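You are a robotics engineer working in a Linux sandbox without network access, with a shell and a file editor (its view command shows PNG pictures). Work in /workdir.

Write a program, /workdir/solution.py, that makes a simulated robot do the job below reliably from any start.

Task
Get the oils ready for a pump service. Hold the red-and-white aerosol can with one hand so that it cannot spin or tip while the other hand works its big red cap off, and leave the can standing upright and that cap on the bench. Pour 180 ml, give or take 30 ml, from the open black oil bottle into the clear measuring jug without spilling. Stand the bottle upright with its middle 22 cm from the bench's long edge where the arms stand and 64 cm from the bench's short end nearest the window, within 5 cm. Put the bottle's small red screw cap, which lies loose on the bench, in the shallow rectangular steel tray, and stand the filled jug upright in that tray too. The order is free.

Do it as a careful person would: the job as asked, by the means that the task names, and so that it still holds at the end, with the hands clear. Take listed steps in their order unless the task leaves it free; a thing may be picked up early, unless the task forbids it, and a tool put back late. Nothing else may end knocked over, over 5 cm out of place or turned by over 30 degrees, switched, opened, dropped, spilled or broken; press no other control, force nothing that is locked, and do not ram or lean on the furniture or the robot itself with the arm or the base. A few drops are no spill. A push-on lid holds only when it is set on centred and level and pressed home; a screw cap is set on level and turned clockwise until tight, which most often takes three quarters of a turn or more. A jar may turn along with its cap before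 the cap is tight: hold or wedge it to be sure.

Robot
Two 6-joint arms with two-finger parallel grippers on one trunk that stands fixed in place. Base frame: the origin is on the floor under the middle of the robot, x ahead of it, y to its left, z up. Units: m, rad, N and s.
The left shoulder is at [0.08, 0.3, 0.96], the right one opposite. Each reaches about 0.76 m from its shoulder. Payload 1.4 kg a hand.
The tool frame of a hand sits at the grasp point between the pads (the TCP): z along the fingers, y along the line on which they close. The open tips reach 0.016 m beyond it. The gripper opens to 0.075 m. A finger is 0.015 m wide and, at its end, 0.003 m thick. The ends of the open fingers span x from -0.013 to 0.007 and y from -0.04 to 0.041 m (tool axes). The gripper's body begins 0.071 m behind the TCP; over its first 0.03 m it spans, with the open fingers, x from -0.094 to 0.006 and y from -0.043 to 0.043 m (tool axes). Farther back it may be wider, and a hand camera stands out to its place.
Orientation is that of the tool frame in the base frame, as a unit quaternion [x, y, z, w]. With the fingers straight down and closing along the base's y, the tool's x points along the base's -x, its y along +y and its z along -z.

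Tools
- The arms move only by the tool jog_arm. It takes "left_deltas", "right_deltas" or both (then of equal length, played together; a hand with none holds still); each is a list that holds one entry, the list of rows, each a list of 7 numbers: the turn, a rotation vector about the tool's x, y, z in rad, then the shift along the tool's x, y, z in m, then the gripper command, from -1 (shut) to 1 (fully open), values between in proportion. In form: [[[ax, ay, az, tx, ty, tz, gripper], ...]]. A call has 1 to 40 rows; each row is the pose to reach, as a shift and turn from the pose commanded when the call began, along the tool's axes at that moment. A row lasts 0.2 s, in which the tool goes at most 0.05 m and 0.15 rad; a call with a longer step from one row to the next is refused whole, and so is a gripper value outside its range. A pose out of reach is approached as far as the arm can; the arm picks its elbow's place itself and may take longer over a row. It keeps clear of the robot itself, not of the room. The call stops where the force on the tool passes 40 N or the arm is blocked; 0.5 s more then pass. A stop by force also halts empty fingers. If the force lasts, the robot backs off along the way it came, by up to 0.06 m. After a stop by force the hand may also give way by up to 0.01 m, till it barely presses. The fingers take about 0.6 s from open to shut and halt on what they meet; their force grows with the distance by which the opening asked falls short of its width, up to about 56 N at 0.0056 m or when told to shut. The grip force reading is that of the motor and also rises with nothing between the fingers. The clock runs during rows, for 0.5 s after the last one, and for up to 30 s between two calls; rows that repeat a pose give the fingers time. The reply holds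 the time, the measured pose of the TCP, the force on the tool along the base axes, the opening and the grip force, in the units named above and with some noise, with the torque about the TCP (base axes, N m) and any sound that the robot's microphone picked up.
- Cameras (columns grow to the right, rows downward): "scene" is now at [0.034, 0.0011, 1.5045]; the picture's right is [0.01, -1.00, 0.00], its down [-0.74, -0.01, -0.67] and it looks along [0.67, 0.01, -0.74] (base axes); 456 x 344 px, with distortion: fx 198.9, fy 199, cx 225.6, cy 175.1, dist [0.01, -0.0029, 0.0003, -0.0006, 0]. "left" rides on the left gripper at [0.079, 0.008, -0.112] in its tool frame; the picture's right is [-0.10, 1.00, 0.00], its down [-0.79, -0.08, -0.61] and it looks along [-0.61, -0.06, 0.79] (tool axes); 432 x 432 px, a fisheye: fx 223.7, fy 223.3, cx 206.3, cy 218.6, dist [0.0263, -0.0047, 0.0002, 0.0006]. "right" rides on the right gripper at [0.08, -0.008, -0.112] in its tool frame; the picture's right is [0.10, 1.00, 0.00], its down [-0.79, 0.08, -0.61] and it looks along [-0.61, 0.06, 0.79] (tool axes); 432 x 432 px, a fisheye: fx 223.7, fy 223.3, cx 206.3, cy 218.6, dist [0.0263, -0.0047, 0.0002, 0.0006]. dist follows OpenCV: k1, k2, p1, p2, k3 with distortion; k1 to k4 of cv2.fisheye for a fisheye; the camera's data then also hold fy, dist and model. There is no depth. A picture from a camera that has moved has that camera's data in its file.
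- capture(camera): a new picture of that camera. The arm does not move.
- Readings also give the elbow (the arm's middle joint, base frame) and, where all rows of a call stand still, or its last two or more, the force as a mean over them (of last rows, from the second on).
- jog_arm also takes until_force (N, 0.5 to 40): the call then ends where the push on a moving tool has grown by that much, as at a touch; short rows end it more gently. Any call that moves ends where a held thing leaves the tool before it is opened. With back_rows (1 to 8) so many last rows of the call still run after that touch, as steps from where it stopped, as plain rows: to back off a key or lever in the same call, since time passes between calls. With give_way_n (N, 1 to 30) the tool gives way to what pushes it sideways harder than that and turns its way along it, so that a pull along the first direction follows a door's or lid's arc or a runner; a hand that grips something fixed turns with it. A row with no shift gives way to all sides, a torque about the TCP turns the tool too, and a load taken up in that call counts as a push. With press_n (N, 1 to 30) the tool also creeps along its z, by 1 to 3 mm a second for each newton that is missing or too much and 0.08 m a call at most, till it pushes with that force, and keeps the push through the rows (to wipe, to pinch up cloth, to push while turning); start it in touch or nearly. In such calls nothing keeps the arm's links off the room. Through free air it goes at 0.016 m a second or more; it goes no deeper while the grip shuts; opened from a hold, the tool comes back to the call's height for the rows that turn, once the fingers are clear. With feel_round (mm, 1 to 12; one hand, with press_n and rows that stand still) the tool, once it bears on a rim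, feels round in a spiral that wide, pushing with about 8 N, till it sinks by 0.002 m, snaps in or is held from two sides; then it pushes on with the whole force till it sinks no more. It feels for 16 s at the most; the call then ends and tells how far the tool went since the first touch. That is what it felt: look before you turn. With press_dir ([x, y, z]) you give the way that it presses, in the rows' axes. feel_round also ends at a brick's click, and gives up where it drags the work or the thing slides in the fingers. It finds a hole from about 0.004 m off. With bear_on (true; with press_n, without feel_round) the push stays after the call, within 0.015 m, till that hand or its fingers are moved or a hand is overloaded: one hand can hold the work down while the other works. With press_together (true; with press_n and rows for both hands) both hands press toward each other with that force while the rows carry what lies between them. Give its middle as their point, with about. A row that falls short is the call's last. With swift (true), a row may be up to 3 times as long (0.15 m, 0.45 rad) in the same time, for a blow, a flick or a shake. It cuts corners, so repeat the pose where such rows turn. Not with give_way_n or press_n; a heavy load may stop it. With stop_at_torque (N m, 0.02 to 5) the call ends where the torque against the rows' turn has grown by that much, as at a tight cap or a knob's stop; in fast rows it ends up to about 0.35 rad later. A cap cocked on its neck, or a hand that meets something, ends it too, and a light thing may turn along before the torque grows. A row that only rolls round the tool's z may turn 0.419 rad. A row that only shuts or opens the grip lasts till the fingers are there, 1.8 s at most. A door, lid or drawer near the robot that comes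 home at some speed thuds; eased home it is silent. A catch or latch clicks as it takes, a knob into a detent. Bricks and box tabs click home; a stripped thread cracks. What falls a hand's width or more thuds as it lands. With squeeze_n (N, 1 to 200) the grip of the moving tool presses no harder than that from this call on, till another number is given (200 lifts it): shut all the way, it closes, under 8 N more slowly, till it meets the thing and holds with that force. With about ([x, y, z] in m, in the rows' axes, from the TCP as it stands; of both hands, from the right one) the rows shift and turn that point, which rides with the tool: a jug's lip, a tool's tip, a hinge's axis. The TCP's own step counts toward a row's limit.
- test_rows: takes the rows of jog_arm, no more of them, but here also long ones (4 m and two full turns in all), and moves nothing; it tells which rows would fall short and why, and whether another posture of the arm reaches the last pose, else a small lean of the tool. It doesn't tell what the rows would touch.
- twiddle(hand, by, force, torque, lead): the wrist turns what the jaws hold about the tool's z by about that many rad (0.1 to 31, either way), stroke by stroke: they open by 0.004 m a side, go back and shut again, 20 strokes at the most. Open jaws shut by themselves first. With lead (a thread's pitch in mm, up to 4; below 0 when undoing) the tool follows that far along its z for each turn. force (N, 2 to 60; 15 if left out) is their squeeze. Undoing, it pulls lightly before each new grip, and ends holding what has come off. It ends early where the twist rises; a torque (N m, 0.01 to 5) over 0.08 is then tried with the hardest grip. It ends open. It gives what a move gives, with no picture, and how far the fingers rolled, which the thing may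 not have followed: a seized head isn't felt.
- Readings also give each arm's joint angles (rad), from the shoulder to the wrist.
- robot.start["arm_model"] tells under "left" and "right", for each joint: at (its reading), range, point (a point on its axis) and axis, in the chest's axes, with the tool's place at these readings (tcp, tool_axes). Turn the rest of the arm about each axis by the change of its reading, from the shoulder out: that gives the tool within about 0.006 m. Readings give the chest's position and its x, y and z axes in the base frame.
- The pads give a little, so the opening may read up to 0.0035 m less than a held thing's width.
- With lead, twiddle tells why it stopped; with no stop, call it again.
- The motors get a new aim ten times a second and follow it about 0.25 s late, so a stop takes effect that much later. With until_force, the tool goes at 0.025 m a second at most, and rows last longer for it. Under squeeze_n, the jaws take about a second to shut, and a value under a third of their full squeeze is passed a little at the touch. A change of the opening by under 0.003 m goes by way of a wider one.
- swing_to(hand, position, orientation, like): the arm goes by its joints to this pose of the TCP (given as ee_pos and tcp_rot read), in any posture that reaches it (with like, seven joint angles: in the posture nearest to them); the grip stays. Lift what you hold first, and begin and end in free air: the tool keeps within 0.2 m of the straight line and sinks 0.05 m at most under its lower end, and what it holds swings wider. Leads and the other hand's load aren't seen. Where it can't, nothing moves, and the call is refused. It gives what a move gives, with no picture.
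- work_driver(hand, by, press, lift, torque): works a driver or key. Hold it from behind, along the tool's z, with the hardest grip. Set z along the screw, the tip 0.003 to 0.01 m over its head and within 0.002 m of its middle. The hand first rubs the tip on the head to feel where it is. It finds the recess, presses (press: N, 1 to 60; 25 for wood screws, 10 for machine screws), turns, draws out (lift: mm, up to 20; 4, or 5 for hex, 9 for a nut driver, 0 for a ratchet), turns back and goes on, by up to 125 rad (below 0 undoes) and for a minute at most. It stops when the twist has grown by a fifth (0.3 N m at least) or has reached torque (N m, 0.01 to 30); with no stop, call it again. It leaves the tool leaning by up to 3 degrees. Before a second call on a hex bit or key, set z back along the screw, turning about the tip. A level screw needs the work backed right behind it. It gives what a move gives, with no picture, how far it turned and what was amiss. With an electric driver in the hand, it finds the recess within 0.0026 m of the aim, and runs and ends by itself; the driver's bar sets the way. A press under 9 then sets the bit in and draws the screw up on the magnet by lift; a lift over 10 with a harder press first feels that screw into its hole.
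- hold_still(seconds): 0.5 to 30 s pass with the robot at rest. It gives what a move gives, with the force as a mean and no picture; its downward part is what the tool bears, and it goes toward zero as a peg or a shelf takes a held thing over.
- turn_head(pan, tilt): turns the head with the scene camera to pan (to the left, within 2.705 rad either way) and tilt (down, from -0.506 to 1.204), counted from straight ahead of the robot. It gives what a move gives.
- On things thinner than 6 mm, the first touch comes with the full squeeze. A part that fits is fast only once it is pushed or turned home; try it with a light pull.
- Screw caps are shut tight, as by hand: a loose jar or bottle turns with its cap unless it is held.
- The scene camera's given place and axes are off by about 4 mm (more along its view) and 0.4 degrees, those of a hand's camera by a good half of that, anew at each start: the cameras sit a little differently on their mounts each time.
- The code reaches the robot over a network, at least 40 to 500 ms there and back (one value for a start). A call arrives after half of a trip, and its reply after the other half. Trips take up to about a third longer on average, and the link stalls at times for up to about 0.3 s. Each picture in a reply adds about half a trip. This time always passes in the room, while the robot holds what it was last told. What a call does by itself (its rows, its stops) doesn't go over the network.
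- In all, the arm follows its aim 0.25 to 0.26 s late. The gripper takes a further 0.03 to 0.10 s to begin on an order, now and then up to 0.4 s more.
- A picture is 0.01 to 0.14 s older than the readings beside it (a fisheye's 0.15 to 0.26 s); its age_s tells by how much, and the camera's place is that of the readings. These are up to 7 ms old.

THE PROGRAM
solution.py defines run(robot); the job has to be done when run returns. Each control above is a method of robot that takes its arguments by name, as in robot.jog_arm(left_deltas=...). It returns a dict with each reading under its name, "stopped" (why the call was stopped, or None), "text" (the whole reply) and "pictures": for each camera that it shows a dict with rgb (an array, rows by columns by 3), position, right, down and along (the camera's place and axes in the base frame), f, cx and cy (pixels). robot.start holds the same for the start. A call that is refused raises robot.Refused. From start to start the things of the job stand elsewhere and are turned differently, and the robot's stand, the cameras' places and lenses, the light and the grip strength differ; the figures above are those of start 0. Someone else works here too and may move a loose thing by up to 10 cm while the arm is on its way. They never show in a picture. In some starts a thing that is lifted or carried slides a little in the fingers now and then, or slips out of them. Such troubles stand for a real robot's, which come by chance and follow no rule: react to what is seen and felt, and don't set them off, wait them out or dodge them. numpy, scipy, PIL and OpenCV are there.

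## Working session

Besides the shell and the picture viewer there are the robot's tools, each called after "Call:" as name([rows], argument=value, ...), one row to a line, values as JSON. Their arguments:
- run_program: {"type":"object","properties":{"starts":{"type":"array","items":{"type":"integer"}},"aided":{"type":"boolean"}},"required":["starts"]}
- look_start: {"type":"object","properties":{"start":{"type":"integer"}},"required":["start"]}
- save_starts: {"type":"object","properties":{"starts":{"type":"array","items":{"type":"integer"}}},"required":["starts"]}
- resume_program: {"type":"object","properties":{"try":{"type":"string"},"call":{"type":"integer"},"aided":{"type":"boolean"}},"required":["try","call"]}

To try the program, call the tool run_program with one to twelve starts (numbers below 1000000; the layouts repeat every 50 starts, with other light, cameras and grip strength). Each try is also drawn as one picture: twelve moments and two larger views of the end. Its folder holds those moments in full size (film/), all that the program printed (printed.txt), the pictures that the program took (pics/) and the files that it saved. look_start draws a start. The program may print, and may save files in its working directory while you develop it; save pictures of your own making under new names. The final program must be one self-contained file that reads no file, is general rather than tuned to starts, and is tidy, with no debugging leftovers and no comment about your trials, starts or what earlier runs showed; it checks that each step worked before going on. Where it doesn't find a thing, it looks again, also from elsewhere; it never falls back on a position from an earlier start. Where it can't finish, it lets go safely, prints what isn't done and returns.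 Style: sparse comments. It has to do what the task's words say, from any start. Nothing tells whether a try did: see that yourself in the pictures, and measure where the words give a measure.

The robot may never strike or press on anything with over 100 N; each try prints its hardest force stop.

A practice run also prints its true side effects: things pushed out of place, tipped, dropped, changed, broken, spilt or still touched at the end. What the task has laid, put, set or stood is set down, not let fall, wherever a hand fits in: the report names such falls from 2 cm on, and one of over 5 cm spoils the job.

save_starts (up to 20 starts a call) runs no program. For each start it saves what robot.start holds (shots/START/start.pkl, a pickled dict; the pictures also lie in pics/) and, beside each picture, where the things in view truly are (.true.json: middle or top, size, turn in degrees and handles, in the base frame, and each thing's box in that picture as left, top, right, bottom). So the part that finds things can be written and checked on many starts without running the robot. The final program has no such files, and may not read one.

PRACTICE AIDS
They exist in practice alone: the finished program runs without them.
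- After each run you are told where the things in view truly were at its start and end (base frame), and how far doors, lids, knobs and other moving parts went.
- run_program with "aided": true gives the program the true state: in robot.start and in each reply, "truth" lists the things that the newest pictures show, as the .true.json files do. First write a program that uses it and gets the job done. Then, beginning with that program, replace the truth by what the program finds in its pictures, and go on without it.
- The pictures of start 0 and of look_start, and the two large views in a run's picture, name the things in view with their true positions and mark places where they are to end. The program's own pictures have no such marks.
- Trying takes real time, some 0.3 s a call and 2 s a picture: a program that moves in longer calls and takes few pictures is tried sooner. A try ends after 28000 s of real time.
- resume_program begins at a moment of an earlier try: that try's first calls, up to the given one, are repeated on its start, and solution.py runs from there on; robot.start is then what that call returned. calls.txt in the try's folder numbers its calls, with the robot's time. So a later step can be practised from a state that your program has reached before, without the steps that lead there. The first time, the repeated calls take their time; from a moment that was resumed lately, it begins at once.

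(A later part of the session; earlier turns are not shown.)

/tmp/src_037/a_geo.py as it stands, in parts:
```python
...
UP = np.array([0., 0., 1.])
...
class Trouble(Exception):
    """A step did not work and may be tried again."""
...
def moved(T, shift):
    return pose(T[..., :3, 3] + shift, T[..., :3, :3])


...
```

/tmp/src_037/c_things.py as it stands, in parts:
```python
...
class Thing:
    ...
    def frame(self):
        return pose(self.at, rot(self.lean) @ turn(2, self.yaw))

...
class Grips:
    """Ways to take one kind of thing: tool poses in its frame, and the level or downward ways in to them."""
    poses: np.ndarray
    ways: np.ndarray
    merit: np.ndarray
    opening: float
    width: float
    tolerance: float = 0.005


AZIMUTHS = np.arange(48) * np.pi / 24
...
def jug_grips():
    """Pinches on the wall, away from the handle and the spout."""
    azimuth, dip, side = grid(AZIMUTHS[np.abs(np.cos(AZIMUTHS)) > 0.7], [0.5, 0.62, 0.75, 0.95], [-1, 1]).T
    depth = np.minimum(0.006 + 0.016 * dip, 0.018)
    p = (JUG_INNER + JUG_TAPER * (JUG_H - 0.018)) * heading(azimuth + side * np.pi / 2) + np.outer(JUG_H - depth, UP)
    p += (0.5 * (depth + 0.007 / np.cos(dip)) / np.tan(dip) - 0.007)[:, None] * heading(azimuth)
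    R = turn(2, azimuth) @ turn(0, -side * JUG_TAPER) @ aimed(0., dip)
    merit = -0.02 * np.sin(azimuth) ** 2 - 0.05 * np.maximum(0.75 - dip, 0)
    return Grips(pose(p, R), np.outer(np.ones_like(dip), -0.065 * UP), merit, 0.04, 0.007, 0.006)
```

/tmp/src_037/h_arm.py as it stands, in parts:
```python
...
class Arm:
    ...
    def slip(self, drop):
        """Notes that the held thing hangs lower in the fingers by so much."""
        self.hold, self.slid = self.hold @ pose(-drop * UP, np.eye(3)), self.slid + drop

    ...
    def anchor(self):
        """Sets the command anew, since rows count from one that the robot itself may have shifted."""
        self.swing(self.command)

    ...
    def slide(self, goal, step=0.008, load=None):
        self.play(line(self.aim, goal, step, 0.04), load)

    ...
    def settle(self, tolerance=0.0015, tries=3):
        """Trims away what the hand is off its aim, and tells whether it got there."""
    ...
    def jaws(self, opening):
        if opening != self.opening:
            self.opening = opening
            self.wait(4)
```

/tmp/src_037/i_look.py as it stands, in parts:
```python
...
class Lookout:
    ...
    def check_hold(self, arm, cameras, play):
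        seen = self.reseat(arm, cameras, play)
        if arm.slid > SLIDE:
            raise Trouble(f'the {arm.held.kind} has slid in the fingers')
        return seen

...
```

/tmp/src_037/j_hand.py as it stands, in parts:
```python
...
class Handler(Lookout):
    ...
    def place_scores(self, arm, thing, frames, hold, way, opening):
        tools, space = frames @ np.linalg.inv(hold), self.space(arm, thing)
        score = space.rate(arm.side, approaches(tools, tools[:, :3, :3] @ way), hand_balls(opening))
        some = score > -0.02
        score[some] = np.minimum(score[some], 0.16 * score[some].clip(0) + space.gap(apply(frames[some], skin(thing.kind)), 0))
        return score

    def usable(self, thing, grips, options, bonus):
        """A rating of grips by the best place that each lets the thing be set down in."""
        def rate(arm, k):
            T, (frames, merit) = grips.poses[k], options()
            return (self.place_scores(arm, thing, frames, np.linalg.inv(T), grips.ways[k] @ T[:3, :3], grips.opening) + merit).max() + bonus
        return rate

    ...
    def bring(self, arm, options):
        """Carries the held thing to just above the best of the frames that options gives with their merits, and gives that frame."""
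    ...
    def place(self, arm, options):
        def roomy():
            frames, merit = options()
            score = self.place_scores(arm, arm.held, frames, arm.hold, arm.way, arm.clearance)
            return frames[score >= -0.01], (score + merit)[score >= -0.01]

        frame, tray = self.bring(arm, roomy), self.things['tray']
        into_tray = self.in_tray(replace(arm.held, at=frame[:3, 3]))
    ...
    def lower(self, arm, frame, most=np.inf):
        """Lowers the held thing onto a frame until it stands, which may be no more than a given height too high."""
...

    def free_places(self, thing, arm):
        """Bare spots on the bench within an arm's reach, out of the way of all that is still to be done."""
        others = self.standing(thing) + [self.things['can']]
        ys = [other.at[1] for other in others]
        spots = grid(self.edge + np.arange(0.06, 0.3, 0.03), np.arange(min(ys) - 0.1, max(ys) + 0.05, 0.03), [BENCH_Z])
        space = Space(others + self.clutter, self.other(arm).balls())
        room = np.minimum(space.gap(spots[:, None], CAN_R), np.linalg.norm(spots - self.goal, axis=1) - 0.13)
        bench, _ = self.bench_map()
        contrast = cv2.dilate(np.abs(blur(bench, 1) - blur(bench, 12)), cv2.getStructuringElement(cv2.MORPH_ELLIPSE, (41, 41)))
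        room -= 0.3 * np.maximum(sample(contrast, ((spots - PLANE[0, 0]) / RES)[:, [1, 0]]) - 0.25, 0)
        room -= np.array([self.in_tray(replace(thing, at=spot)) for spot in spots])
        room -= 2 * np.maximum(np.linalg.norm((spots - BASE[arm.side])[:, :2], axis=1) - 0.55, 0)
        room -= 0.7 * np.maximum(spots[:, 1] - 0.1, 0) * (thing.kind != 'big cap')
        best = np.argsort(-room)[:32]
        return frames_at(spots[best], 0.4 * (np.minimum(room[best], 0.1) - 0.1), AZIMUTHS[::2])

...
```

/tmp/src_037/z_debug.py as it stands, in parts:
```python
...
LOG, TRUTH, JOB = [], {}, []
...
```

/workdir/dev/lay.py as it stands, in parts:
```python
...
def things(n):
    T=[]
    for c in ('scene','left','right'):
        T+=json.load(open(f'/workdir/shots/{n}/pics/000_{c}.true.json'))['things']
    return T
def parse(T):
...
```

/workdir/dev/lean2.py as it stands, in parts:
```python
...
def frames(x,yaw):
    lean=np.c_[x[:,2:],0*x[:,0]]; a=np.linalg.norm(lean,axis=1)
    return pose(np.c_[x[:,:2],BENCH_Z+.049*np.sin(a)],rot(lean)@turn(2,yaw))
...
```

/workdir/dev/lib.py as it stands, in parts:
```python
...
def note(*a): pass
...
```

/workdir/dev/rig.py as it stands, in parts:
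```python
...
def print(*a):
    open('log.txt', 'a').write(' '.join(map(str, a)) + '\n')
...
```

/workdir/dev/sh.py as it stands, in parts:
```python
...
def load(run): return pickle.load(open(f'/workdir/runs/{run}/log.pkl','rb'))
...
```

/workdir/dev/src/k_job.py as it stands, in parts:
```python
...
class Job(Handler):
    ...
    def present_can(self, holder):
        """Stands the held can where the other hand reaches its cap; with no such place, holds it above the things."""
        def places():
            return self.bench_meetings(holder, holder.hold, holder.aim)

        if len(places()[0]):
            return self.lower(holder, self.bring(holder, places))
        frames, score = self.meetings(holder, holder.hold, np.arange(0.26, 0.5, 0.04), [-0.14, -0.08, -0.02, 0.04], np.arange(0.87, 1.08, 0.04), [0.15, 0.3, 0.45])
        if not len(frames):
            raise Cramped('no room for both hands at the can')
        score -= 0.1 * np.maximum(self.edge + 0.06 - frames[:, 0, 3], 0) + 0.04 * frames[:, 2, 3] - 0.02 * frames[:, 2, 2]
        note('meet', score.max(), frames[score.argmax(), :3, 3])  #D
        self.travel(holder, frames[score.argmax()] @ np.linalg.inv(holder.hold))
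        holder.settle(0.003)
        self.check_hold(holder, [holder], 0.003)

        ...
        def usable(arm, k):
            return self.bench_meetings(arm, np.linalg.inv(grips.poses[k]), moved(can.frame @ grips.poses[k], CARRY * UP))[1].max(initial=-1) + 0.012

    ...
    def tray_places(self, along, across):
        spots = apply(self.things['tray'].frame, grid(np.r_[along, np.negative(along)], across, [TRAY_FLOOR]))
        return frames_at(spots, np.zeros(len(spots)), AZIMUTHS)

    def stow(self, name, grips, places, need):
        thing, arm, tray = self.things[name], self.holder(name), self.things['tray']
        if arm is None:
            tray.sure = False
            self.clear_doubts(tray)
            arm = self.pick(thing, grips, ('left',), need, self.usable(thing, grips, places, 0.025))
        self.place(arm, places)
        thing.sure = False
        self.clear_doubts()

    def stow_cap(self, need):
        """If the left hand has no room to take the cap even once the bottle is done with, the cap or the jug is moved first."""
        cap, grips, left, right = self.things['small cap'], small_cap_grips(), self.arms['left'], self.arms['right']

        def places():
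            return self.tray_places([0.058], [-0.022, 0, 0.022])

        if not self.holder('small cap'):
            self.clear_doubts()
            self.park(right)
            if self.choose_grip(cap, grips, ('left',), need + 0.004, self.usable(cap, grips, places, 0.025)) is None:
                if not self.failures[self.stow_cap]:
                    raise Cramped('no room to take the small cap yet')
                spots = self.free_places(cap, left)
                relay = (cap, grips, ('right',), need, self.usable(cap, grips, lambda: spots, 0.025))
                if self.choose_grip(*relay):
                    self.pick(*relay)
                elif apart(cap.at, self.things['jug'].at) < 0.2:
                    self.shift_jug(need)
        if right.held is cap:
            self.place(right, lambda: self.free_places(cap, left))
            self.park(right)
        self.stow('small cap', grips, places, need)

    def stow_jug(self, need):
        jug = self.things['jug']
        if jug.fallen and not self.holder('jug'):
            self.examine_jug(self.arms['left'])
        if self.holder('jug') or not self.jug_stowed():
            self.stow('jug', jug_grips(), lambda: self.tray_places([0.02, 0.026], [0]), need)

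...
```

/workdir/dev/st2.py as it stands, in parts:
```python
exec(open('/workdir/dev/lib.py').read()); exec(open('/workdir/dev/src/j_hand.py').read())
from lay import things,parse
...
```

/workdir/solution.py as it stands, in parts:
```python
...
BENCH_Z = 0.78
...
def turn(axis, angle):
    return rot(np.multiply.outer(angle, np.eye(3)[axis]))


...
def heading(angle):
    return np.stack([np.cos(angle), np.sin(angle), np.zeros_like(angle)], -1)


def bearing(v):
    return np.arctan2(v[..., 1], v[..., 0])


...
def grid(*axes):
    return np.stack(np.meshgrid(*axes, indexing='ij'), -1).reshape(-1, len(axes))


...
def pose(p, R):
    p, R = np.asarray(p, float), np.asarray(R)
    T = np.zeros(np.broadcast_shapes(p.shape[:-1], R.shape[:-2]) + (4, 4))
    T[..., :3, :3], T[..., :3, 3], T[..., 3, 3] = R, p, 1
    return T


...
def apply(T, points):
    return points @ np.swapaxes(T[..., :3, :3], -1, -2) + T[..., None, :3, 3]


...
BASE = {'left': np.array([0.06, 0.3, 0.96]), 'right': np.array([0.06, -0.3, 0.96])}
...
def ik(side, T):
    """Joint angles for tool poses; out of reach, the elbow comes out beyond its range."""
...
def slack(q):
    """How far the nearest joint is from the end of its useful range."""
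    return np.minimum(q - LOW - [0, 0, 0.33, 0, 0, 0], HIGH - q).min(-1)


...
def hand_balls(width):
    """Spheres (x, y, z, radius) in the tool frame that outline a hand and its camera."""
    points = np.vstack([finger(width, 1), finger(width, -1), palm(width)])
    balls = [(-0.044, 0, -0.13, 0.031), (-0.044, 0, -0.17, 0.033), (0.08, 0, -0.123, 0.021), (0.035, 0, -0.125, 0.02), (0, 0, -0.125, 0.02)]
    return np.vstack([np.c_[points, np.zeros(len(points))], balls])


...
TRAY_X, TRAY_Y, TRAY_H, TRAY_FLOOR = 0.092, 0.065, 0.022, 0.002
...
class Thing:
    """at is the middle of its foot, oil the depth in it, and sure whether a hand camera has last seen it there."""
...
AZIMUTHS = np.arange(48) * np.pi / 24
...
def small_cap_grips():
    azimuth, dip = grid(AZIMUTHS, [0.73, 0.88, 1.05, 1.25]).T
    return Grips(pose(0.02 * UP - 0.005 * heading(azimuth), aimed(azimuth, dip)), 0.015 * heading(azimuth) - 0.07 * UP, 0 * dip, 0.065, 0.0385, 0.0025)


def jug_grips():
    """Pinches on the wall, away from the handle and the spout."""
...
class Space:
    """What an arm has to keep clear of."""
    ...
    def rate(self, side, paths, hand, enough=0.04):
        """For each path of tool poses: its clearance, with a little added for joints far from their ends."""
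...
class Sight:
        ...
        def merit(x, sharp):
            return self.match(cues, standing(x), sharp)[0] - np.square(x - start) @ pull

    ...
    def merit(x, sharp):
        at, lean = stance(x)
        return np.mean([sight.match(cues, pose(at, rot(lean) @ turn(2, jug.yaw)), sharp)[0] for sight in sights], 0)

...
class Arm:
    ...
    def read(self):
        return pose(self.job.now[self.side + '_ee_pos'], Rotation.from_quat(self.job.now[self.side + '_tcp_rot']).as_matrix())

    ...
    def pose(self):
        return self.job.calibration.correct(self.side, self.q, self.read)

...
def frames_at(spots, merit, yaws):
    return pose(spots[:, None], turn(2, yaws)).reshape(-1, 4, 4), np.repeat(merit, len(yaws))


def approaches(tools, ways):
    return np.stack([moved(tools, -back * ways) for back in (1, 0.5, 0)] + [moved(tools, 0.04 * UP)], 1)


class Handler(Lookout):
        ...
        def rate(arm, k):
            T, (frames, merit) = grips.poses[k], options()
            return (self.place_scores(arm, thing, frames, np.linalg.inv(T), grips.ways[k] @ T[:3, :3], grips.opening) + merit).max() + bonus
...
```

```bash
cd /workdir; cat dev/fake.py; cat dev/lib.py | head -60; grep -n "clutter" dev/src/i_look.py
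```

```text
import sys,os,pickle,time; sys.path.insert(0,'/workdir/dev')
from lay import things
D='/tmp/fake'+(sys.argv[2] if len(sys.argv)>2 else ''); os.makedirs(D,exist_ok=True); os.chdir(D)
exec(open('/workdir/solution.py').read())
class Fake:
    def __init__(s,n):
        s.start=pickle.load(open(f'/workdir/shots/{n}/start.pkl','rb')); s.now=dict(s.start); s.T=things(n); s.first=True
        s.cmd={k:pose(s.now[k+'_ee_pos'],Rotation.from_quat(s.now[k+'_tcp_rot']).as_matrix()) for k in SIDES}
    def jog_arm(s,**kw):
        for k in SIDES:
            if k+'_deltas' in kw:
                rows=np.array(kw[k+'_deltas'][0]); T=s.cmd[k]=s.cmd[k]@pose(rows[-1,3:6],rot(rows[-1,:3])); q=ik(k,T); m=-1 if k=='left' else 1
                s.now=dict(s.now,clock=s.now['clock']+.2*len(rows)+.5,stopped=None,text='')
                s.now[k+'_ee_pos']=T[:3,3]; s.now[k+'_tcp_rot']=Rotation.from_matrix(T[:3,:3]).as_quat(); s.now[k+'_joint angles']=[m*q[0],q[1],0,q[2],q[3],m*q[4]+np.pi/2,m*q[5]]
                s.now[k+'_grip_width']=max((rows[-1,6]+1)/2*.075,W[k])
        return s.now
    def swing_to(s,hand,position,orientation,like):
        L=np.linalg.inv(s.cmd[hand])@pose(position,Rotation.from_quat(orientation).as_matrix())
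        return s.jog_arm(**{hand+'_deltas':[[[*rotvec(L[:3,:3]),*L[:3,3],2*s.now[hand+'_grip_width']/.075-1]]]})
    class Refused(Exception): pass
    def turn_head(s,**k): return s.now
    def hold_still(s,**k): return s.now
    def capture(s,camera):
        r=dict(pictures=s.start['pictures'],truth=s.T if s.first else []); s.first=False; return r
W={'left':0,'right':0}
for k in WEIGHT: WEIGHT[k]*=1e-5
ML_WEIGHT=0; Arm.STICK=Arm.STICK*0.2
def about(s):
    s.scene=s.snap(); s.edge,s.end=TRUTH['edge'],TRUTH['end']; s.goal=np.array([s.edge+.22,s.end+.64,BENCH_Z])
    s.things={k:Thing(k,np.r_[t[:2],BENCH_Z],t[3]*(k in('bottle','jug','tray')),0,True) for k,t in TRUTH.items() if k in('can','bottle','jug','tray','small cap')}
Job.look_about=about
MOVE=[]
def review(s,arm,focus=None,head=True):
    if MOVE and focus is s.things['jug'] and s.holder('bottle'):
        rng=np.random.default_rng(MOVE.pop()); jug=focus
        for _ in range(200):
            t=replace(jug,at=jug.at+rng.uniform(.06,.1)*heading(np.array(rng.uniform(0,6.3))))
            if Space(s.standing(jug)).gap(apply(t.frame,skin('jug'))[None],0)[0]>.008 and t.at[0]>s.edge+.07 and not s.in_tray(t): jug.at=t.at; return False
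    if focus: focus.sure=True
    return True
Job.review=review; Job.confirm=lambda *a:True
Calibration.count=lambda s,side:4
Job.bench_map=lambda s:(np.zeros(PLANE.shape[:2],'f4'),0)
Job.track=lambda s,sight,t,lift=0:Find(t,.5,1)
def spot(s,a,c,play):
    if c[0] and c[0] is not a: W[c[0].side]=.065
    return True
Job.reseat=spot
def sc(s,h,p): W[p.side]=.065; return h.pose@h.hold
Sight.bears_out=lambda *a:True
Job.sight_cap=sc; Job.update=lambda *a:'there'
c0=Job.lift
DIPS=[]
def close(s,a,n,g,k): DIPS.extend([-np.arcsin(g.poses[k,2,2])]*(n.kind=='jug')); W[a.side]=g.width; return c0(s,a,n,g,k)
Job.lift=close; Job.measure_bench=lambda s:0; Sight.refine=lambda s,t,*a:Find(t,.5,1)
l0=Job.let_go
def let_go(s,a): W[a.side]=0; l0(s,a)
Job.let_go=let_go
def oil_band(v,at,most): return 0,min(most-.009+.003,.0245)
_print=print
for n in eval(sys.argv[1]):
    open('log.txt','w'); TRUTH.clear(); LOG.clear(); DIPS.clear(); t=time.time(); r=Fake(n%50); MOVE[:]=[n]*(n>=50); W.update(left=0,right=0); out=[]
    print=lambda *a:out.append(a[0])
    plain_run(r)
    L=[l.split() for l in open('log.txt')]
    top={}
    for e in LOG:
        if e['kind']=='move' and e['held']:
            k=e['held'][-3:]+('N' if e['held']=='bottle' and np.linalg.inv(e['hold'])[2,3]>.19 else ''); top[k]=max(top.get(k,0),(fk(e['side'],e['commands'])@e['hold'])[:,2,3].max()-BENCH_Z)
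    tops=' '.join('%s%.0f'%(k,1e3*v) for k,v in top.items() if k in('can','jug','tleN'))+' '+''.join({'stow_cap':'c','uncap':'U','fill_jug':'F','stand_bottle':'b','stow_jug':'j'}[l[1]] for l in L if l[0]=='==')+' %.0fs'%(time.time()-t)
    num=lambda l:[1000*float(x) for x in l[1:4] if x.replace('.','').replace('-','').isdigit()][0]
    if len(sys.argv)>3 and not out[:-1] and not any(l[0]=='TROUBLE' and 'yet' not in l for l in L): _print(n,'ok%s'%('+y'*any('yet' in l for l in L)+'+r'*(sum(l[:3]==['closed','small','cap'] for l in L)-1)+'+j'*(sum(l[:2]==['closed','jug'] for l in L)-1)+''.join('(%.2f)'%d for d in DIPS if d<.7)),tops,flush=True); continue
    _print(n,tops,'%.0fs'%(time.time()-t),'%.0f'%r.now['clock'],' '.join('!'+'_'.join(l[1:7]) if l[0]=='TROUBLE' else f"{l[0][0]}{l[1][:3]}:{num(l):.0f}" for l in L if l[0] in('grip','place','meet','TROUBLE') or l[:2]==['pour','plan']),*out[:-1],flush=True)
import sys,glob,time,os; sys.path.insert(0,'/workdir/dev')
from sh import *
for f in sorted(glob.glob('/workdir/dev/src/[a-i]_*.py')): exec(compile(open(f).read(),f,'exec'))
np.set_printoptions(precision=1,suppress=True,linewidth=200)
def note(*a): pass
def mk(e,T=None):
    v=View(e['picture']); v.T=e['T'] if T is None else T; solids=[]; v.covers=[]
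    for s,a in e['arms'].items():
        if s==e['camera']:
            tool=pose(e['now'][s+'_ee_pos'],Rotation.from_quat(e['now'][s+'_tcp_rot']).as_matrix())
            solids+=[apply(v.T@np.linalg.inv(v.read)@tool,part) for part in hand_solids(a['width'])]
        else: v.covers+=arm_solids(s,a['q'],a['width'])
    v.free=v.without(solids)
    return v
def rq(now,side):
    raw,m=now[side+'_joint angles'],-1 if side=='left' else 1
    return np.array([m*raw[0],raw[1],raw[3],raw[4],m*(raw[5]-np.pi/2),m*raw[6]])

def sight(v,at,others=()):
    d=np.linalg.norm(at+.05*UP-v.eye)
    return Sight(v,[c for c in v.covers+[apply(t.frame,skin(t.kind)) for t in others] if np.linalg.norm(c.mean(0)-v.eye)<d])
def survey(V):
    v=mk(V[3]); v.rgb=np.mean([V[i]['picture']['rgb'] for i in (1,2,3)],0).astype('f4'); return v
RUNS=sorted(p.split('/')[-1] for p in glob.glob('/workdir/runs/01[02]_*'))
def err(f,t):
    per={'jug':2*np.pi,'bottle':np.pi,'tray':np.pi}.get(f.thing.kind)
    return '%.2f/%.2f [%4.0f%4.0f%s]'%(f.quality,f.share,*(1e3*(f.thing.at[:2]-t[:2])),'%4.0f°'%np.degrees(wrap(f.thing.yaw-t[3],per)) if per else '')
def crop(v,p,half,size=400,marks=(),gain=1):
    z=(p-v.eye)/np.linalg.norm(p-v.eye); x=np.cross(z,UP); x/=np.linalg.norm(x); y=np.cross(z,x)
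    g=np.linspace(-half,half,size); im=np.clip(gain*sample(v.rgb,v.project(p+g[None,:,None]*x+g[:,None,None]*y),cv2.INTER_CUBIC),0,255).astype('u1')
    for cues,T,col in marks:
        e=np.linalg.inv(T)@np.r_[v.eye,1]
        for c in cues:
            k=np.ones(len(c.points),bool) if c.faces is None else np.not_equal(*((f*(e[:3]-c.points)).sum(1)>0 for f in c.faces))
            r=apply(T,c.points[k])-v.eye; r=r/(r@z)[:,None]*np.linalg.norm(p-v.eye)
            for a,b in zip(r@x,r@y): cv2.circle(im,(int(round((a+half)/2/half*(size-1))),int(round((b+half)/2/half*(size-1)))),1,col,-1)
    return im
19:        self.things, self.clutter = {}, []
32:        return Space(self.standing(without) + self.clutter, self.other(arm).balls())
355:        self.clutter = [Thing('clutter', np.array([self.edge, 0, BENCH_Z]))]
361:        self.clutter = [Thing('clutter', np.array([far[0] + 0.17, 0, BENCH_Z])), Thing('clutter', np.array([0, far[1] + 0.2, BENCH_Z]), np.pi / 2)]
```

```bash
cd /workdir; dev/build.sh; export OMP_NUM_THREADS=1 OPENBLAS_NUM_THREADS=1; sed -n 345,380p dev/src/i_look.py; cat > dev/t73.py <<'E'
import sys; sys.path.insert(0,'/workdir/dev')
from lay import things
import os; os.makedirs('/tmp/t73',exist_ok=True); os.chdir('/tmp/t73')
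exec(open('/workdir/solution.py').read())
for n in range(50):
    TRUTH.clear(); T=things(n)
    g=lambda name:[t for t in T if t['name'].startswith(name)][0]
    if n==0: print(T[0])
    break
E
python dev/t73.py; cat dev/lay.py; grep -n "TRUTH" dev/src/z_debug.py | head
```

```text
            self.overlook(arm, np.array([self.edge + 0.17, sign * y, BENCH_Z + 0.06]), sign * azimuth, 0.85, 0.33)
            self.review(arm, head=False)
            if self.calibration.count(arm.side) >= 4:
                break
        self.park(arm)
        if self.calibration.count(arm.side) < 2:
            raise Trouble(f"the {arm.side} hand's pictures do not match the bench")

    def survey(self):
        self.look_about()
        self.clutter = [Thing('clutter', np.array([self.edge, 0, BENCH_Z]))]
        for arm in self.arms.values():
            self.calibrate(arm)
        self.measure_bench()
        self.clear_doubts()
        far = np.max([thing.at for thing in self.things.values()], 0)
        self.clutter = [Thing('clutter', np.array([far[0] + 0.17, 0, BENCH_Z])), Thing('clutter', np.array([0, far[1] + 0.2, BENCH_Z]), np.pi / 2)]
{'name': 'penetrating oil can', 'centre': [0.531, -0.37, 0.861], 'size': [0.066, 0.066, 0.162], 'yaw': 138.0, 'tilt': 0, 'foot_top_z': [0.78, 0.941], 'box': [304, 183, 330, 211]}
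import json,numpy as np
def things(n):
    T=[]
    for c in ('scene','left','right'):
        T+=json.load(open(f'/workdir/shots/{n}/pics/000_{c}.true.json'))['things']
    return T
def parse(T):
    L={}
    for t in T:
        k=t['name']
        if k.startswith('front'): L['edge']=t['top'][0]-.125; L['end']=t['top'][1]-.73
        if 'centre' not in t or 'size' not in t: continue
        k={'motor oil bottle':'bottle','measuring jug':'jug','penetrating oil can':'can','steel parts tray':'tray','stripped engine':'engine','24 mm spanner':'spanner'}.get(k,k)
        if k=='lid': k='big' if t['size'][0]>.05 else 'small'
        c=np.array(t['centre']); y=np.radians(t['yaw'])
        if k=='jug': c=c-.012*np.array([np.cos(y),np.sin(y),0])
        L[k]=np.r_[c[:2],y]; L[k+'_z']=c[2]; L[k+'_tilt']=t.get('tilt',0)
    return L
if __name__=='__main__':
    import cv2
    W=np.full((5*330,8*240,3),255,'u1')
    for n in range(40):
        L=parse(things(n))
        print(n,'edge %.2f'%L['edge'],*[f"{k[:3]} {L[k][0]:.2f} {L[k][1]:.2f} {np.degrees(L[k][2]):4.0f} |" for k in ('can','bottle','jug','small','tray') if k in L])
    print(set(t['name'] for n in range(40) for t in things(n)))
    print([t for t in things(0) if 'engine' in t['name']][0])
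4:LOG, TRUTH, JOB = [], {}, []
19:    kind = find.thing.kind; t = TRUTH.get(kind.replace('open ', '')); s = '%.2f/%.2f' % (find.quality, find.share)
42:        if t['name'].startswith('front'): TRUTH['edge'], TRUTH['end'] = t['top'][0] - .125, t['top'][1] - .73
48:        seen[k] = TRUTH[k] = np.r_[np.array(t['centre']) - (k == 'jug') * .012 * heading(yaw), yaw, t.get('tilt', 0)]
49:    LOG.append(dict(kind='view', camera=camera, tag=tag, picture=reply['pictures'][camera], T=view.T, truth=dict(TRUTH), seen=seen, clock=job.now['clock'], now={k: v for k, v in job.now.items() if k not in ('pictures', 'text', 'truth')},
```

```bash
cd /workdir; export OMP_NUM_THREADS=1 OPENBLAS_NUM_THREADS=1; sleep 3; timeout 280 python dev/fake.py "[42,44]" a; grep "place\|grip\|TROUBLE\|==" /tmp/fakea/log.txt | cut -c1-150 | head -30
```

```text
Traceback (most recent call last):
  File "/workdir/dev/fake.py", line 64, in <module>
    plain_run(r)
    ~~~~~~~~~^^^
  File "<string>", line 2149, in run
  File "<string>", line 2095, in attempt
  File "<string>", line 1454, in survey
  File "/workdir/dev/fake.py", line 29, in about
    s.scene=s.snap(); s.edge,s.end=TRUTH['edge'],TRUTH['end']; s.goal=np.array([s.edge+.22,s.end+.64,BENCH_Z])
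            ~~~~~~^^
  File "<string>", line 1187, in snap
  File "<string>", line 2201, in note_view
AttributeError: 'NoneType' object has no attribute 'get'
```

```bash
cd /workdir; sed -n 2196,2204p solution.py | cut -c1-260; cat dev/src/z_debug.py | cut -c1-220 | sed -n 28,80p
```

```text
    if now.get('heard'): note('HEARD', now['heard'])


def note_view(job, camera, reply, view):
    seen = {}; tag = '.'.join(f.name for f in traceback.extract_stack()[-4:-2])
    for t in reply.get('truth', []):
        if t['name'].startswith('front'): TRUTH['edge'], TRUTH['end'] = t['top'][0] - .125, t['top'][1] - .73
        if 'centre' not in t or 'size' not in t: continue
        k = {'motor oil bottle': 'bottle', 'measuring jug': 'jug', 'penetrating oil can': 'can', 'steel parts tray': 'tray'}.get(t['name'])

def note_move(arm, part):
    now, s = arm.job.now, arm.side
    e = offset(arm.pose, arm.aim) * [1, 1, 1, .0573, .0573, .0573]
    who = [f.name for f in traceback.extract_stack()[-8:-4]]
    LOG.append(dict(kind='move', side=s, commands=ik(s, part), q=ik(s, arm.read), load=arm.load, held=arm.held and arm.held.kind, hold=arm.hold, clock=now['clock'], who=who, opening=arm.opening, force=now[s + '_force'], 
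    note('   ~', s[0] + 'S' * (traceback.extract_stack()[-3].name == 'swing'), who[-2] + '.' + who[-1], now['clock'], arm.pose[:3, 3], 'e', e, 'F', now[s + '_force'], 'w', arm.width, now['stopped'] or '', now.get('heard'
    if now['stopped']: note('STOP', now['stopped'], now['text'][:300])
    if now.get('heard'): note('HEARD', now['heard'])


def note_view(job, camera, reply, view):
    seen = {}; tag = '.'.join(f.name for f in traceback.extract_stack()[-4:-2])
    for t in reply.get('truth', []):
        if t['name'].startswith('front'): TRUTH['edge'], TRUTH['end'] = t['top'][0] - .125, t['top'][1] - .73
        if 'centre' not in t or 'size' not in t: continue
        k = {'motor oil bottle': 'bottle', 'measuring jug': 'jug', 'penetrating oil can': 'can', 'steel parts tray': 'tray'}.get(t['name'])
        if t['name'] == 'lid': k = 'big cap' if t['size'][0] > .05 else 'small cap'
        if k is None: continue
        yaw = np.radians(t['yaw'])
        seen[k] = TRUTH[k] = np.r_[np.array(t['centre']) - (k == 'jug') * .012 * heading(yaw), yaw, t.get('tilt', 0)]
    LOG.append(dict(kind='view', camera=camera, tag=tag, picture=reply['pictures'][camera], T=view.T, truth=dict(TRUTH), seen=seen, clock=job.now['clock'], now={k: v for k, v in job.now.items() if k not in ('pictures', '
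                    x=job.calibration.x.copy(), things={k: (t.kind, t.at.copy(), t.yaw, t.oil) for k, t in job.things.items()},
                    arms={s: dict(q=ik(s, a.pose), held=a.held and a.held.kind, hold=a.hold, width=a.width) for s, a in job.arms.items()}))
    held = [(a.held.kind, seen[k][:3] - apply(a.pose @ a.hold, HALF[k] * UP[None])[0], 'tilt', seen[k][4]) for a in job.arms.values() for k in seen if a.held is not None and a.held is job.things.get(k)]
    note('view', sum(e['kind'] == 'view' for e in LOG) - 1, camera, tag, *held)


plain_run = run


LAST = [None]
class Spy:
    def __init__(self, robot): self.robot = robot
    def __getattr__(self, name): return getattr(self.robot, name)
    def capture(self, camera):
        LAST[0] = self.robot.capture(camera=camera); return LAST[0]


def run(robot):
    robot = Spy(robot)
    try:
        plain_run(robot)
    except Exception:
        note('CRASH', traceback.format_exc()); print('CRASH')
    note('cpu', time.process_time())
    pickle.dump(LOG, open('log.pkl', 'wb'))
```

```bash
cd /workdir; export OMP_NUM_THREADS=1 OPENBLAS_NUM_THREADS=1; sed -i 's/    plain_run(r)/    plain_run(Spy(r))/' dev/fake.py; cat > dev/t73.py <<'E'
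import sys; sys.path.insert(0,'/workdir/dev')
from lay import things,parse
import os; os.makedirs('/tmp/t73',exist_ok=True); os.chdir('/tmp/t73')
exec(open('/workdir/solution.py').read())
import time
out=[]
for n in range(50):
    L=parse(things(n))
    if 'tray' not in L: continue
    tray=Thing('tray',np.r_[L['tray'][:2],BENCH_Z],L['tray'][2])
    far=np.max([L[k] for k in('can','bottle','jug','small','tray') if k in L],0)
    space=Space([tray,Thing('clutter', np.array([far[0] + 0.17, 0, BENCH_Z])), Thing('clutter', np.array([0, far[1] + 0.2, BENCH_Z]), np.pi / 2)])
    def best(grips,along,across,sel):
        spots=apply(tray.frame,grid(along,across,[TRAY_FLOOR])); frames,_=frames_at(spots,np.zeros(len(spots)),AZIMUTHS)
        r=[]
        for k in sel:
            T=grips.poses[k]; tools=frames@T
            r.append(space.rate('left',approaches(tools,tools[:,:3,:3]@(grips.ways[k]@T[:3,:3])),hand_balls(grips.opening)).max()+grips.merit[k])
        return 1e3*max(r)
    s=-np.sign(heading(tray.yaw)@(tray.at-BASE['left']))
    j=[best(jug_grips(),[x*.02,x*.026],[0],range(8)) for x in (s,-s)]
    c=[best(small_cap_grips(),[x*.058],[-.022,0,.022],range(4)) for x in (s,-s)]
    print(n,'%.2f %.2f jug near/far %.0f %.0f cap near/far %.0f %.0f'%(*tray.at[:2],*j,*c)) if min(j+c)<22 else 0
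E
time python dev/t73.py
```

```text
0 0.52 0.32 jug near/far 40 40 cap near/far 17 20
1 0.48 0.34 jug near/far 40 40 cap near/far 18 21
2 0.42 0.23 jug near/far 40 40 cap near/far 20 20
3 0.43 0.28 jug near/far 40 40 cap near/far 19 21
4 0.47 0.22 jug near/far 40 40 cap near/far 18 20
5 0.45 0.30 jug near/far 40 40 cap near/far 18 20
6 0.49 0.30 jug near/far 40 40 cap near/far 19 21
7 0.46 0.28 jug near/far 40 40 cap near/far 15 21
8 0.46 0.23 jug near/far 40 40 cap near/far 18 20
9 0.50 0.43 jug near/far 40 40 cap near/far 17 20
10 0.53 0.28 jug near/far 40 40 cap near/far 19 22
11 0.48 0.30 jug near/far 40 40 cap near/far 17 20
12 0.40 0.31 jug near/far 40 40 cap near/far 19 22
13 0.47 0.40 jug near/far 40 40 cap near/far 20 20
14 0.59 0.34 jug near/far 40 40 cap near/far 18 19
15 0.42 0.35 jug near/far 40 40 cap near/far 17 20
16 0.52 0.40 jug near/far 40 40 cap near/far 19 21
17 0.47 0.27 jug near/far 40 40 cap near/far 17 20
18 0.49 0.36 jug near/far 40 40 cap near/far 18 21
19 0.50 0.29 jug near/far 40 40 cap near/far 20 20
20 0.57 0.29 jug near/far 40 40 cap near/far 19 21
21 0.41 0.27 jug near/far 40 40 cap near/far 19 21
22 0.47 0.36 jug near/far 40 40 cap near/far 18 21
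23 0.44 0.27 jug near/far 40 40 cap near/far 17 20
24 0.57 0.27 jug near/far 40 40 cap near/far 17 20
25 0.43 0.32 jug near/far 40 40 cap near/far 19 21
26 0.49 0.36 jug near/far 40 40 cap near/far 17 20
27 0.61 0.30 jug near/far 40 40 cap near/far 17 19
28 0.48 0.30 jug near/far 40 40 cap near/far 17 20
29 0.49 0.21 jug near/far 40 40 cap near/far 19 21
30 0.40 0.36 jug near/far 40 40 cap near/far 18 20
31 0.52 0.38 jug near/far 40 40 cap near/far 19 21
32 0.58 0.29 jug near/far 40 40 cap near/far 18 21
33 0.52 0.30 jug near/far 40 40 cap near/far 17 20
34 0.48 0.36 jug near/far 40 40 cap near/far 18 20
35 0.58 0.32 jug near/far 40 40 cap near/far 17 20
36 0.53 0.35 jug near/far 40 40 cap near/far 17 20
37 0.46 0.22 jug near/far 40 40 cap near/far 21 21
38 0.47 0.27 jug near/far 40 40 cap near/far 19 21
39 0.45 0.30 jug near/far 40 40 cap near/far 18 21
40 0.41 0.25 jug near/far 40 40 cap near/far 18 20
41 0.42 0.26 jug near/far 40 40 cap near/far 20 20
42 0.67 0.29 jug near/far 40 34 cap near/far 16 -5
43 0.52 0.23 jug near/far 40 40 cap near/far 18 20
44 0.44 0.41 jug near/far 40 40 cap near/far 18 21
45 0.48 0.31 jug near/far 40 40 cap near/far 19 21
46 0.47 0.28 jug near/far 40 40 cap near/far 22 22
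47 0.48 0.36 jug near/far 40 40 cap near/far 18 20
48 0.56 0.27 jug near/far 40 40 cap near/far 17 20
49 0.61 0.22 jug near/far 40 40 cap near/far 18 19
real	0m25.952s
user	0m25.735s
sys	0m0.101s
```

```bash
cd /workdir; export OMP_NUM_THREADS=1 OPENBLAS_NUM_THREADS=1; timeout 280 python dev/fake.py "[42]" a; grep "place\|grip\|TROUBLE\|==" /tmp/fakea/log.txt | grep -v '~\|view'| cut -c1-150 | head -30
```

```text
42 can21 jug57 cUFbj 12s 12s 384 gsma:30 gsma:30 gsma:30 psma:8 gcan:31 gcan:31 gcan:31 pcan:19 pbig:39 pope:40 gbot:31 gbot:31 gbot:31 ppla:108 pbot:40 gjug:40 gjug:40 pjug:16
== stow_cap
grip small cap 0.02967 (left 4)
grip small cap 0.02967 (left 4)
grip small cap 0.02967 (left 4)
place small cap 0.007814 [615.1 299.0 782.0]
== uncap
grip can 0.0312 (right 127)
grip can 0.0312 (right 127)
grip can 0.0312 (right 127)
place can 0.01921 [465.0 -30.0 780.0]
place big cap 0.03851 [450.0 321.0 780.0]
place open can 0.04 [537.0 -329.0 780.0]
== fill_jug
grip bottle 0.03086 (right 4)
grip bottle 0.03086 (right 4)
grip bottle 0.03086 (right 4)
== stand_bottle
place bottle 0.04 [610.0 -130.0 780.0]
== stow_jug
grip jug 0.04 (left 108)
grip jug 0.04 (left 108)
place jug 0.01562 [698.9 293.2 782.0]
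```

```bash
cd /workdir; export OMP_NUM_THREADS=1 OPENBLAS_NUM_THREADS=1; python - <<'E'
import json,glob,numpy as np
exec(open('solution.py').read().split('# ---------------------------------------------------------------- keeping track')[0])
J=sorted(p for p in glob.glob('runs/037_start42/pics/*.json') if 'true' not in p)
def cam(i):
    d=json.load(open(J[i])); return d
d=cam(107); print({k:v for k,v in d.items() if k!='dist'})
import pickle
S=pickle.load(open('shots/42/start.pkl','rb')); p=S['pictures']['left']
C0=pose(p['position'],np.c_[p['right'],p['down'],p['along']]); T0=pose(S['left_ee_pos'],Rotation.from_quat(S['left_tcp_rot']).as_matrix())
M=np.linalg.inv(C0)@T0
for i in (20,22,104,105,106,107,109,110,113,114,117,118,121):
    d=cam(i); T=pose(np.array(d['position']),np.c_[d['right'],d['down'],d['along']])@M
    print(i,T[:3,3].round(3),'az %.2f dip %.2f'%(bearing(T[:3,2]),-np.arcsin(T[2,2])),'slack %.2f'%slack(ik('left',T)),ik('left',T).round(2))
E
awk '$2>555 && $2<645' runs/037_start42/calls.txt | tr '\n' ';' | sed 's/ s / /g; s/jog_arm/j/g; s/capture/C/g'
```

```text
{'position': [0.5084, 0.3033, 0.9876], 'right': [-0.3218, 0.9465, 0.0232], 'down': [0.1304, 0.02, 0.9912], 'along': [0.9377, 0.322, -0.1299], 'f': 223.7, 'cx': 206.3, 'cy': 218.6, 'fy': 223.3, 'model': 'fisheye', 'age_s': 0.207}
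20 [0.608 0.299 0.848] az -0.12 dip 0.69 slack 1.16 [ 0.02  0.64  1.74 -0.12  0.11  0.11]
22 [0.608 0.299 0.848] az -0.12 dip 0.69 slack 1.16 [ 0.02  0.64  1.74 -0.12  0.11  0.11]
104 [0.598 0.188 0.948] az -0.19 dip 0.69 slack 0.96 [-0.2   0.5   1.54  0.22 -0.   -0.09]
105 [0.597 0.188 0.937] az -0.19 dip 0.70 slack 0.98 [-0.2   0.51  1.56  0.2  -0.   -0.09]
106 [0.637 0.348 0.964] az 0.35 dip 0.79 slack 0.49 [ 0.04  0.71  1.07  0.6  -0.22 -0.29]
107 [0.637 0.348 0.964] az 0.35 dip 0.79 slack 0.49 [ 0.04  0.71  1.07  0.6  -0.22 -0.29]
109 [0.637 0.348 0.964] az 0.35 dip 0.79 slack 0.49 [ 0.04  0.71  1.07  0.6  -0.22 -0.29]
110 [0.637 0.346 0.962] az 0.37 dip 0.80 slack 0.48 [ 0.03  0.72  1.05  0.62 -0.23 -0.29]
113 [0.636 0.346 0.962] az 0.37 dip 0.80 slack 0.48 [ 0.03  0.72  1.05  0.62 -0.23 -0.29]
114 [0.638 0.346 0.967] az 0.37 dip 0.80 slack 0.45 [ 0.03  0.73  1.02  0.64 -0.23 -0.28]
117 [0.638 0.345 0.968] az 0.37 dip 0.79 slack 0.45 [ 0.03  0.73  1.02  0.64 -0.23 -0.28]
118 [0.638 0.345 0.972] az 0.37 dip 0.79 slack 0.45 [ 0.03  0.72  1.02  0.64 -0.24 -0.28]
121 [0.638 0.346 0.972] az 0.37 dip 0.79 slack 0.45 [ 0.03  0.72  1.02  0.64 -0.24 -0.28]
346 556.9 j;347 558.6 j;348 560.4 j;349 561.6 j;350 562.4 swing_to;351 562.5 C;352 567.9 j;353 568.8 j;354 568.9 C;355 569.9 C;356 570.1 C;357 570.4 C;358 571.4 j;359 572.6 j;360 574.0 j;361 575.1 j;362 578.4 j;363 579.1 swing_to;364 579.9 swing_to;365 580.9 j;366 581.0 C;367 581.8 C;368 581.9 C;369 582.3 C;370 583.3 j;371 584.5 j;372 586.0 j;373 587.2 j;374 590.4 j;375 591.2 swing_to;376 592.0 swing_to;377 592.8 j;378 593.8 j;379 594.8 j;380 595.5 swing_to;381 595.6 C;382 596.8 C;383 596.9 C;384 597.3 C;385 598.2 swing_to;386 599.2 j;387 600.2 j;388 601.4 j;389 602.9 j;390 604.1 j;391 607.3 j;392 608.1 swing_to;393 608.9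 swing_to;394 609.9 j;395 610.7 swing_to;396 611.5 swing_to;397 612.3 swing_to;398 612.4 C;399 613.3 C;400 613.5 C;401 613.8 C;402 615.0 j;403 616.0 j;404 617.0 j;405 618.1 j;406 619.5 j;407 620.7 j;408 623.6 j;409 625.5 j;410 626.3 swing_to;411 628.9 j;412 629.7 j;413 629.8 C;414 638.0 j;415 643.0 j;416 643.8 j;417 643.8 C;
```

```bash
cd /workdir; export OMP_NUM_THREADS=1 OPENBLAS_NUM_THREADS=1; grep -n "^LOW\|^HIGH\|def slack" -A2 dev/src/b_kin.py; cat > dev/t74.py <<'E'
import sys; sys.path.insert(0,'/workdir/dev')
from lay import things,parse
import os; os.makedirs('/tmp/t73',exist_ok=True); os.chdir('/tmp/t73')
exec(open('/workdir/solution.py').read())
for n in (42,27,49):
    L=parse(things(n))
    tray=Thing('tray',np.r_[L['tray'][:2],BENCH_Z],L['tray'][2])
    far=np.max([L[k] for k in('can','bottle','jug','small','tray') if k in L],0)
    space=Space([tray,Thing('clutter', np.array([far[0] + 0.17, 0, BENCH_Z])), Thing('clutter', np.array([0, far[1] + 0.2, BENCH_Z]), np.pi / 2)])
    grips=jug_grips(); s=np.sign(heading(tray.yaw)@(tray.at-BASE['left']))
    spots=apply(tray.frame,grid([s*.02,s*.026],[0],[TRAY_FLOOR])); frames,_=frames_at(spots,np.zeros(len(spots)),AZIMUTHS)
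    for k in range(8):
        r=[]
        for sw in (-.1,0,.1,.15):
            T=grips.poses[k]@pose([0,0,0],turn(1,sw)); tools=frames@T
            P=approaches(tools,tools[:,:3,:3]@(grips.ways[k]@T[:3,:3]))
            sc=space.rate('left',P,hand_balls(grips.opening)); r.append('%.2f: %4.0f (%.2f)'%(-np.arcsin(T[2,2]),1e3*sc.max(),slack(ik('left',P)).min(1).max()))
        print(n,k,*r)
E
python dev/t74.py
```

```text
7:LOW = np.array([-2.58, -1.53, 0.245, -1.535, -1.535, -2.059])
8:HIGH = np.array([2.58, 2.05, 3.05, 1.535, 1.535, 2.059])
9-STIFFNESS = np.array([80, 80, 80, 20, 10, 10])
10-OPEN = 0.075
--
49:def slack(q):
50-    """How far the nearest joint is from the end of its useful range."""
51-    return np.minimum(q - LOW - [0, 0, 0.33, 0, 0, 0], HIGH - q).min(-1)
42 0 0.40:   40 (0.80) 0.50:   40 (0.65) 0.60:   40 (0.47) 0.65:   40 (0.35)
42 1 0.40:   40 (0.80) 0.50:   40 (0.65) 0.60:   40 (0.47) 0.65:   40 (0.35)
42 2 0.52:   40 (0.64) 0.62:   40 (0.46) 0.72:   36 (0.20) 0.77: -1000 (0.01)
42 3 0.52:   40 (0.65) 0.62:   40 (0.45) 0.72:   36 (0.20) 0.77: -1000 (0.01)
42 4 0.65:   40 (0.42) 0.75:   34 (0.14) 0.85: -1000 (-0.34) 0.90: -1000 (-0.34)
42 5 0.65:   40 (0.42) 0.75:   34 (0.14) 0.85: -1000 (-0.34) 0.90: -1000 (-0.34)
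42 6 0.85: -1000 (-0.34) 0.95: -1000 (-0.34) 1.05: -1000 (-0.34) 1.09: -1000 (-0.34)
42 7 0.85: -1000 (-0.34) 0.95: -1000 (-0.34) 1.05: -1000 (-0.34) 1.09: -1000 (-0.34)
27 0 0.40:   40 (1.13) 0.50:   40 (1.08) 0.60:   40 (0.94) 0.65:   40 (0.87)
27 1 0.40:   40 (1.13) 0.50:   40 (1.08) 0.60:   40 (0.94) 0.65:   40 (0.87)
27 2 0.52:   40 (1.07) 0.62:   40 (0.93) 0.72:   40 (0.78) 0.77:   40 (0.70)
27 3 0.52:   40 (1.07) 0.62:   40 (0.93) 0.72:   40 (0.78) 0.77:   40 (0.70)
27 4 0.65:   40 (0.91) 0.75:   40 (0.76) 0.85:   40 (0.58) 0.90:   40 (0.48)
27 5 0.65:   40 (0.91) 0.75:   40 (0.76) 0.85:   40 (0.58) 0.90:   40 (0.48)
27 6 0.85:   40 (0.60) 0.95:   40 (0.40) 1.05:   34 (0.15) 1.09: -1000 (-0.03)
27 7 0.85:   40 (0.60) 0.95:   40 (0.40) 1.05:   34 (0.15) 1.09: -1000 (-0.03)
49 0 0.40:   40 (1.14) 0.50:   40 (1.05) 0.60:   40 (0.91) 0.65:   40 (0.84)
49 1 0.40:   40 (1.14) 0.50:   40 (1.05) 0.60:   40 (0.91) 0.65:   40 (0.84)
49 2 0.52:   40 (1.04) 0.62:   40 (0.90) 0.72:   40 (0.75) 0.77:   40 (0.66)
49 3 0.52:   40 (1.04) 0.62:   40 (0.90) 0.72:   40 (0.75) 0.77:   40 (0.66)
49 4 0.65:   40 (0.88) 0.75:   40 (0.72) 0.85:   40 (0.54) 0.90:   40 (0.43)
49 5 0.65:   40 (0.88) 0.75:   40 (0.72) 0.85:   40 (0.54) 0.90:   40 (0.43)
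49 6 0.85:   40 (0.56) 0.95:   40 (0.35) 1.05:   31 (0.07) 1.09: -1000 (-0.19)
49 7 0.85:   40 (0.56) 0.95:   40 (0.35) 1.05:   31 (0.07) 1.09: -1000 (-0.19)
```

```bash
cd /workdir; export OMP_NUM_THREADS=1 OPENBLAS_NUM_THREADS=1; python - <<'E'
import sys
sys.path.insert(0,'dev'); from sub import sub
sub('c_things.py', """    tolerance: float = 0.005
""", """    tolerance: float = 0.005
    swing: float = 0.
""")
sub('c_things.py', "merit, 0.04, 0.007, 0.006)", "merit, 0.04, 0.007, 0.006, 0.1)")
sub('j_hand.py', """        \"\"\"A rating of grips by the best place that each lets the thing be set down in.\"\"\"
        def rate(arm, k):
            T, (frames, merit) = grips.poses[k], options()
""", """        \"\"\"A rating of grips by the best place that each lets the thing be set down in, even once it has swung in the fingers.\"\"\"
        def rate(arm, k):
            T, (frames, merit) = grips.poses[k] @ pose([0, 0, 0], turn(1, grips.swing)), options()
""")
sub('j_hand.py', """    def free_places(self, thing, arm):""", """    def regrip(self, arm, frame):
        \"\"\"Takes a standing thing anew at the height from which it has slid, if it has.\"\"\"
        thing, width, drop = arm.held, arm.width, (arm.pose @ arm.hold - frame)[2, 3]
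        note('regrip?', arm.slid, drop)  #D
        if arm.slid + drop < 0.008:
            return
        arm.slide(moved(arm.aim, max((arm.pose - arm.aim)[2, 3], 0) * UP), 0.004)
        thing.at, thing.yaw, arm.held = frame[:3, 3].copy(), bearing(frame[:3, 0]), None
        arm.jaws(arm.clearance)
        arm.anchor()
        arm.slip(-arm.slid)
        arm.slide(frame @ np.linalg.inv(arm.hold), 0.005)
        arm.settle(0.002)
        arm.jaws(0.)
        note('closed again', thing.kind, arm.width)  #D
        if abs(arm.width - width) > 0.005:
            thing.sure = False
            raise Trouble(f'the fingers missed the {thing.kind}')
        arm.held = thing
        self.check_hold(arm, [arm], 0.003)

    def free_places(self, thing, arm):""")
sub('k_job.py', """            return self.lower(holder, self.bring(holder, places))
""", """            frame = self.bring(holder, places)
            self.lower(holder, frame)
            return self.regrip(holder, frame)
""")
sub('k_job.py', """        return frames_at(spots, np.zeros(len(spots)), AZIMUTHS)

    def stow(""", """        return frames_at(spots, np.zeros(len(spots)), AZIMUTHS)

    def cap_places(self):
        return self.tray_places([0.058], [-0.022, 0, 0.022])

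    def jug_places(self):
        frames, merit = self.tray_places([0.02, 0.026], [0])
        return frames, merit - (np.linalg.norm(frames[:, :3, 3] - self.things['small cap'].at, axis=1) < 0.06)

    def stow(""")
sub('k_job.py', """        self.place(arm, places)
        thing.sure = False
""", """        try:
            self.place(arm, places)
        except Cramped:
            self.place(arm, lambda: self.free_places(thing, arm))
            raise
        thing.sure = False
""")
sub('k_job.py', """self.arms['left'], self.arms['right']

        def places():
            return self.tray_places([0.058], [-0.022, 0, 0.022])

""", """self.arms['left'], self.arms['right']
""")
sub('k_job.py', "self.usable(cap, grips, places, 0.025)) is None", "self.usable(cap, grips, self.cap_places, 0.025)) is None")
sub('k_job.py', "self.stow('small cap', grips, places, need)", "self.stow('small cap', grips, self.cap_places, need)")
sub('k_job.py', "lambda: self.tray_places([0.02, 0.026], [0]), need)", "self.jug_places, need)")
sub('j_hand.py', """            score = self.place_scores(arm, arm.held, frames, arm.hold, arm.way, arm.clearance)
            return frames[score >= -0.01], (score + merit)[score >= -0.01]
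""", """            score = self.place_scores(arm, arm.held, frames, arm.hold, arm.way, arm.clearance)
            good = (score >= -0.01) & (merit > -0.5)
            return frames[good], (score + merit)[good]
""")
E
grep -n "free_places\|tray_places" dev/src/*.py | cut -c1-170; grep -h "closed can\|place can\|RESTS\|DEEPER" runs/036_*/log.txt | head -0; python - <<'E'
import pickle,glob,numpy as np,sys
sys.path.insert(0,'/workdir/dev')
from lib import *
for run in sorted(glob.glob('/workdir/runs/03[46]_*')):
    L=pickle.load(open(run+'/log.pkl','rb'))
    M=[e for e in L if e['kind']=='move' and e['held']=='can' and 'lower' in e['who'] and 'present_can' in e['who']]
    if M: print(run[-11:], {k:v for k,v in M[-1].items() if k in('pose',)} and '%.1f'%(1e3*((M[-1]['pose']@M[-1]['hold'])[2,3]-BENCH_Z)), '%.1f'%(1e3*np.linalg.inv(M[-1]['hold'])[2,3]), end=' | ')
print(M[-1].keys())
E
```

```text
dev/src/j_hand.py:234:    def free_places(self, thing, arm):
dev/src/k_job.py:148:            self.place(puller, lambda: self.free_places(puller.held, puller))
dev/src/k_job.py:220:        spots = self.free_places(jug, left)
dev/src/k_job.py:222:        self.place(left, lambda: self.free_places(jug, left))
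dev/src/k_job.py:326:    def tray_places(self, along, across):
dev/src/k_job.py:331:        return self.tray_places([0.058], [-0.022, 0, 0.022])
dev/src/k_job.py:334:        frames, merit = self.tray_places([0.02, 0.026], [0])
dev/src/k_job.py:346:            self.place(arm, lambda: self.free_places(thing, arm))
dev/src/k_job.py:360:                spots = self.free_places(cap, left)
dev/src/k_job.py:367:            self.place(right, lambda: self.free_places(cap, left))
dev/src/k_job.py:445:                self.attempt(self.place, arm, lambda: self.free_places(arm.held, arm))
/034_start0 {} 101.3 | 034_start13 {} 101.4 | 034_start16 {} 102.2 | /034_start2 {} 100.0 | 034_start24 {} 84.7 | 034_start27 {} 86.7 | 034_start28 {} 103.1 | 034_start31 {} 84.4 | 034_start32 {} 102.2 | 034_start33 {} 92.8 | 034_start34 {} 84.6 | 034_start35 {} 94.3 | 036_start53 {} 86.7 | 036_start56 {} 83.4 | 036_start57 {} 100.6 | 036_start58 {} 103.6 | 036_start60 {} 96.5 | 036_start64 {} 88.0 | 036_start65 {} 106.7 | 036_start71 {} 101.3 | 036_start73 {} 85.4 | 036_start89 {} 101.8 | dict_keys(['kind', 'side', 'commands', 'q', 'load', 'held', 'hold', 'clock', 'who', 'opening', 'force', 'torque'])
```

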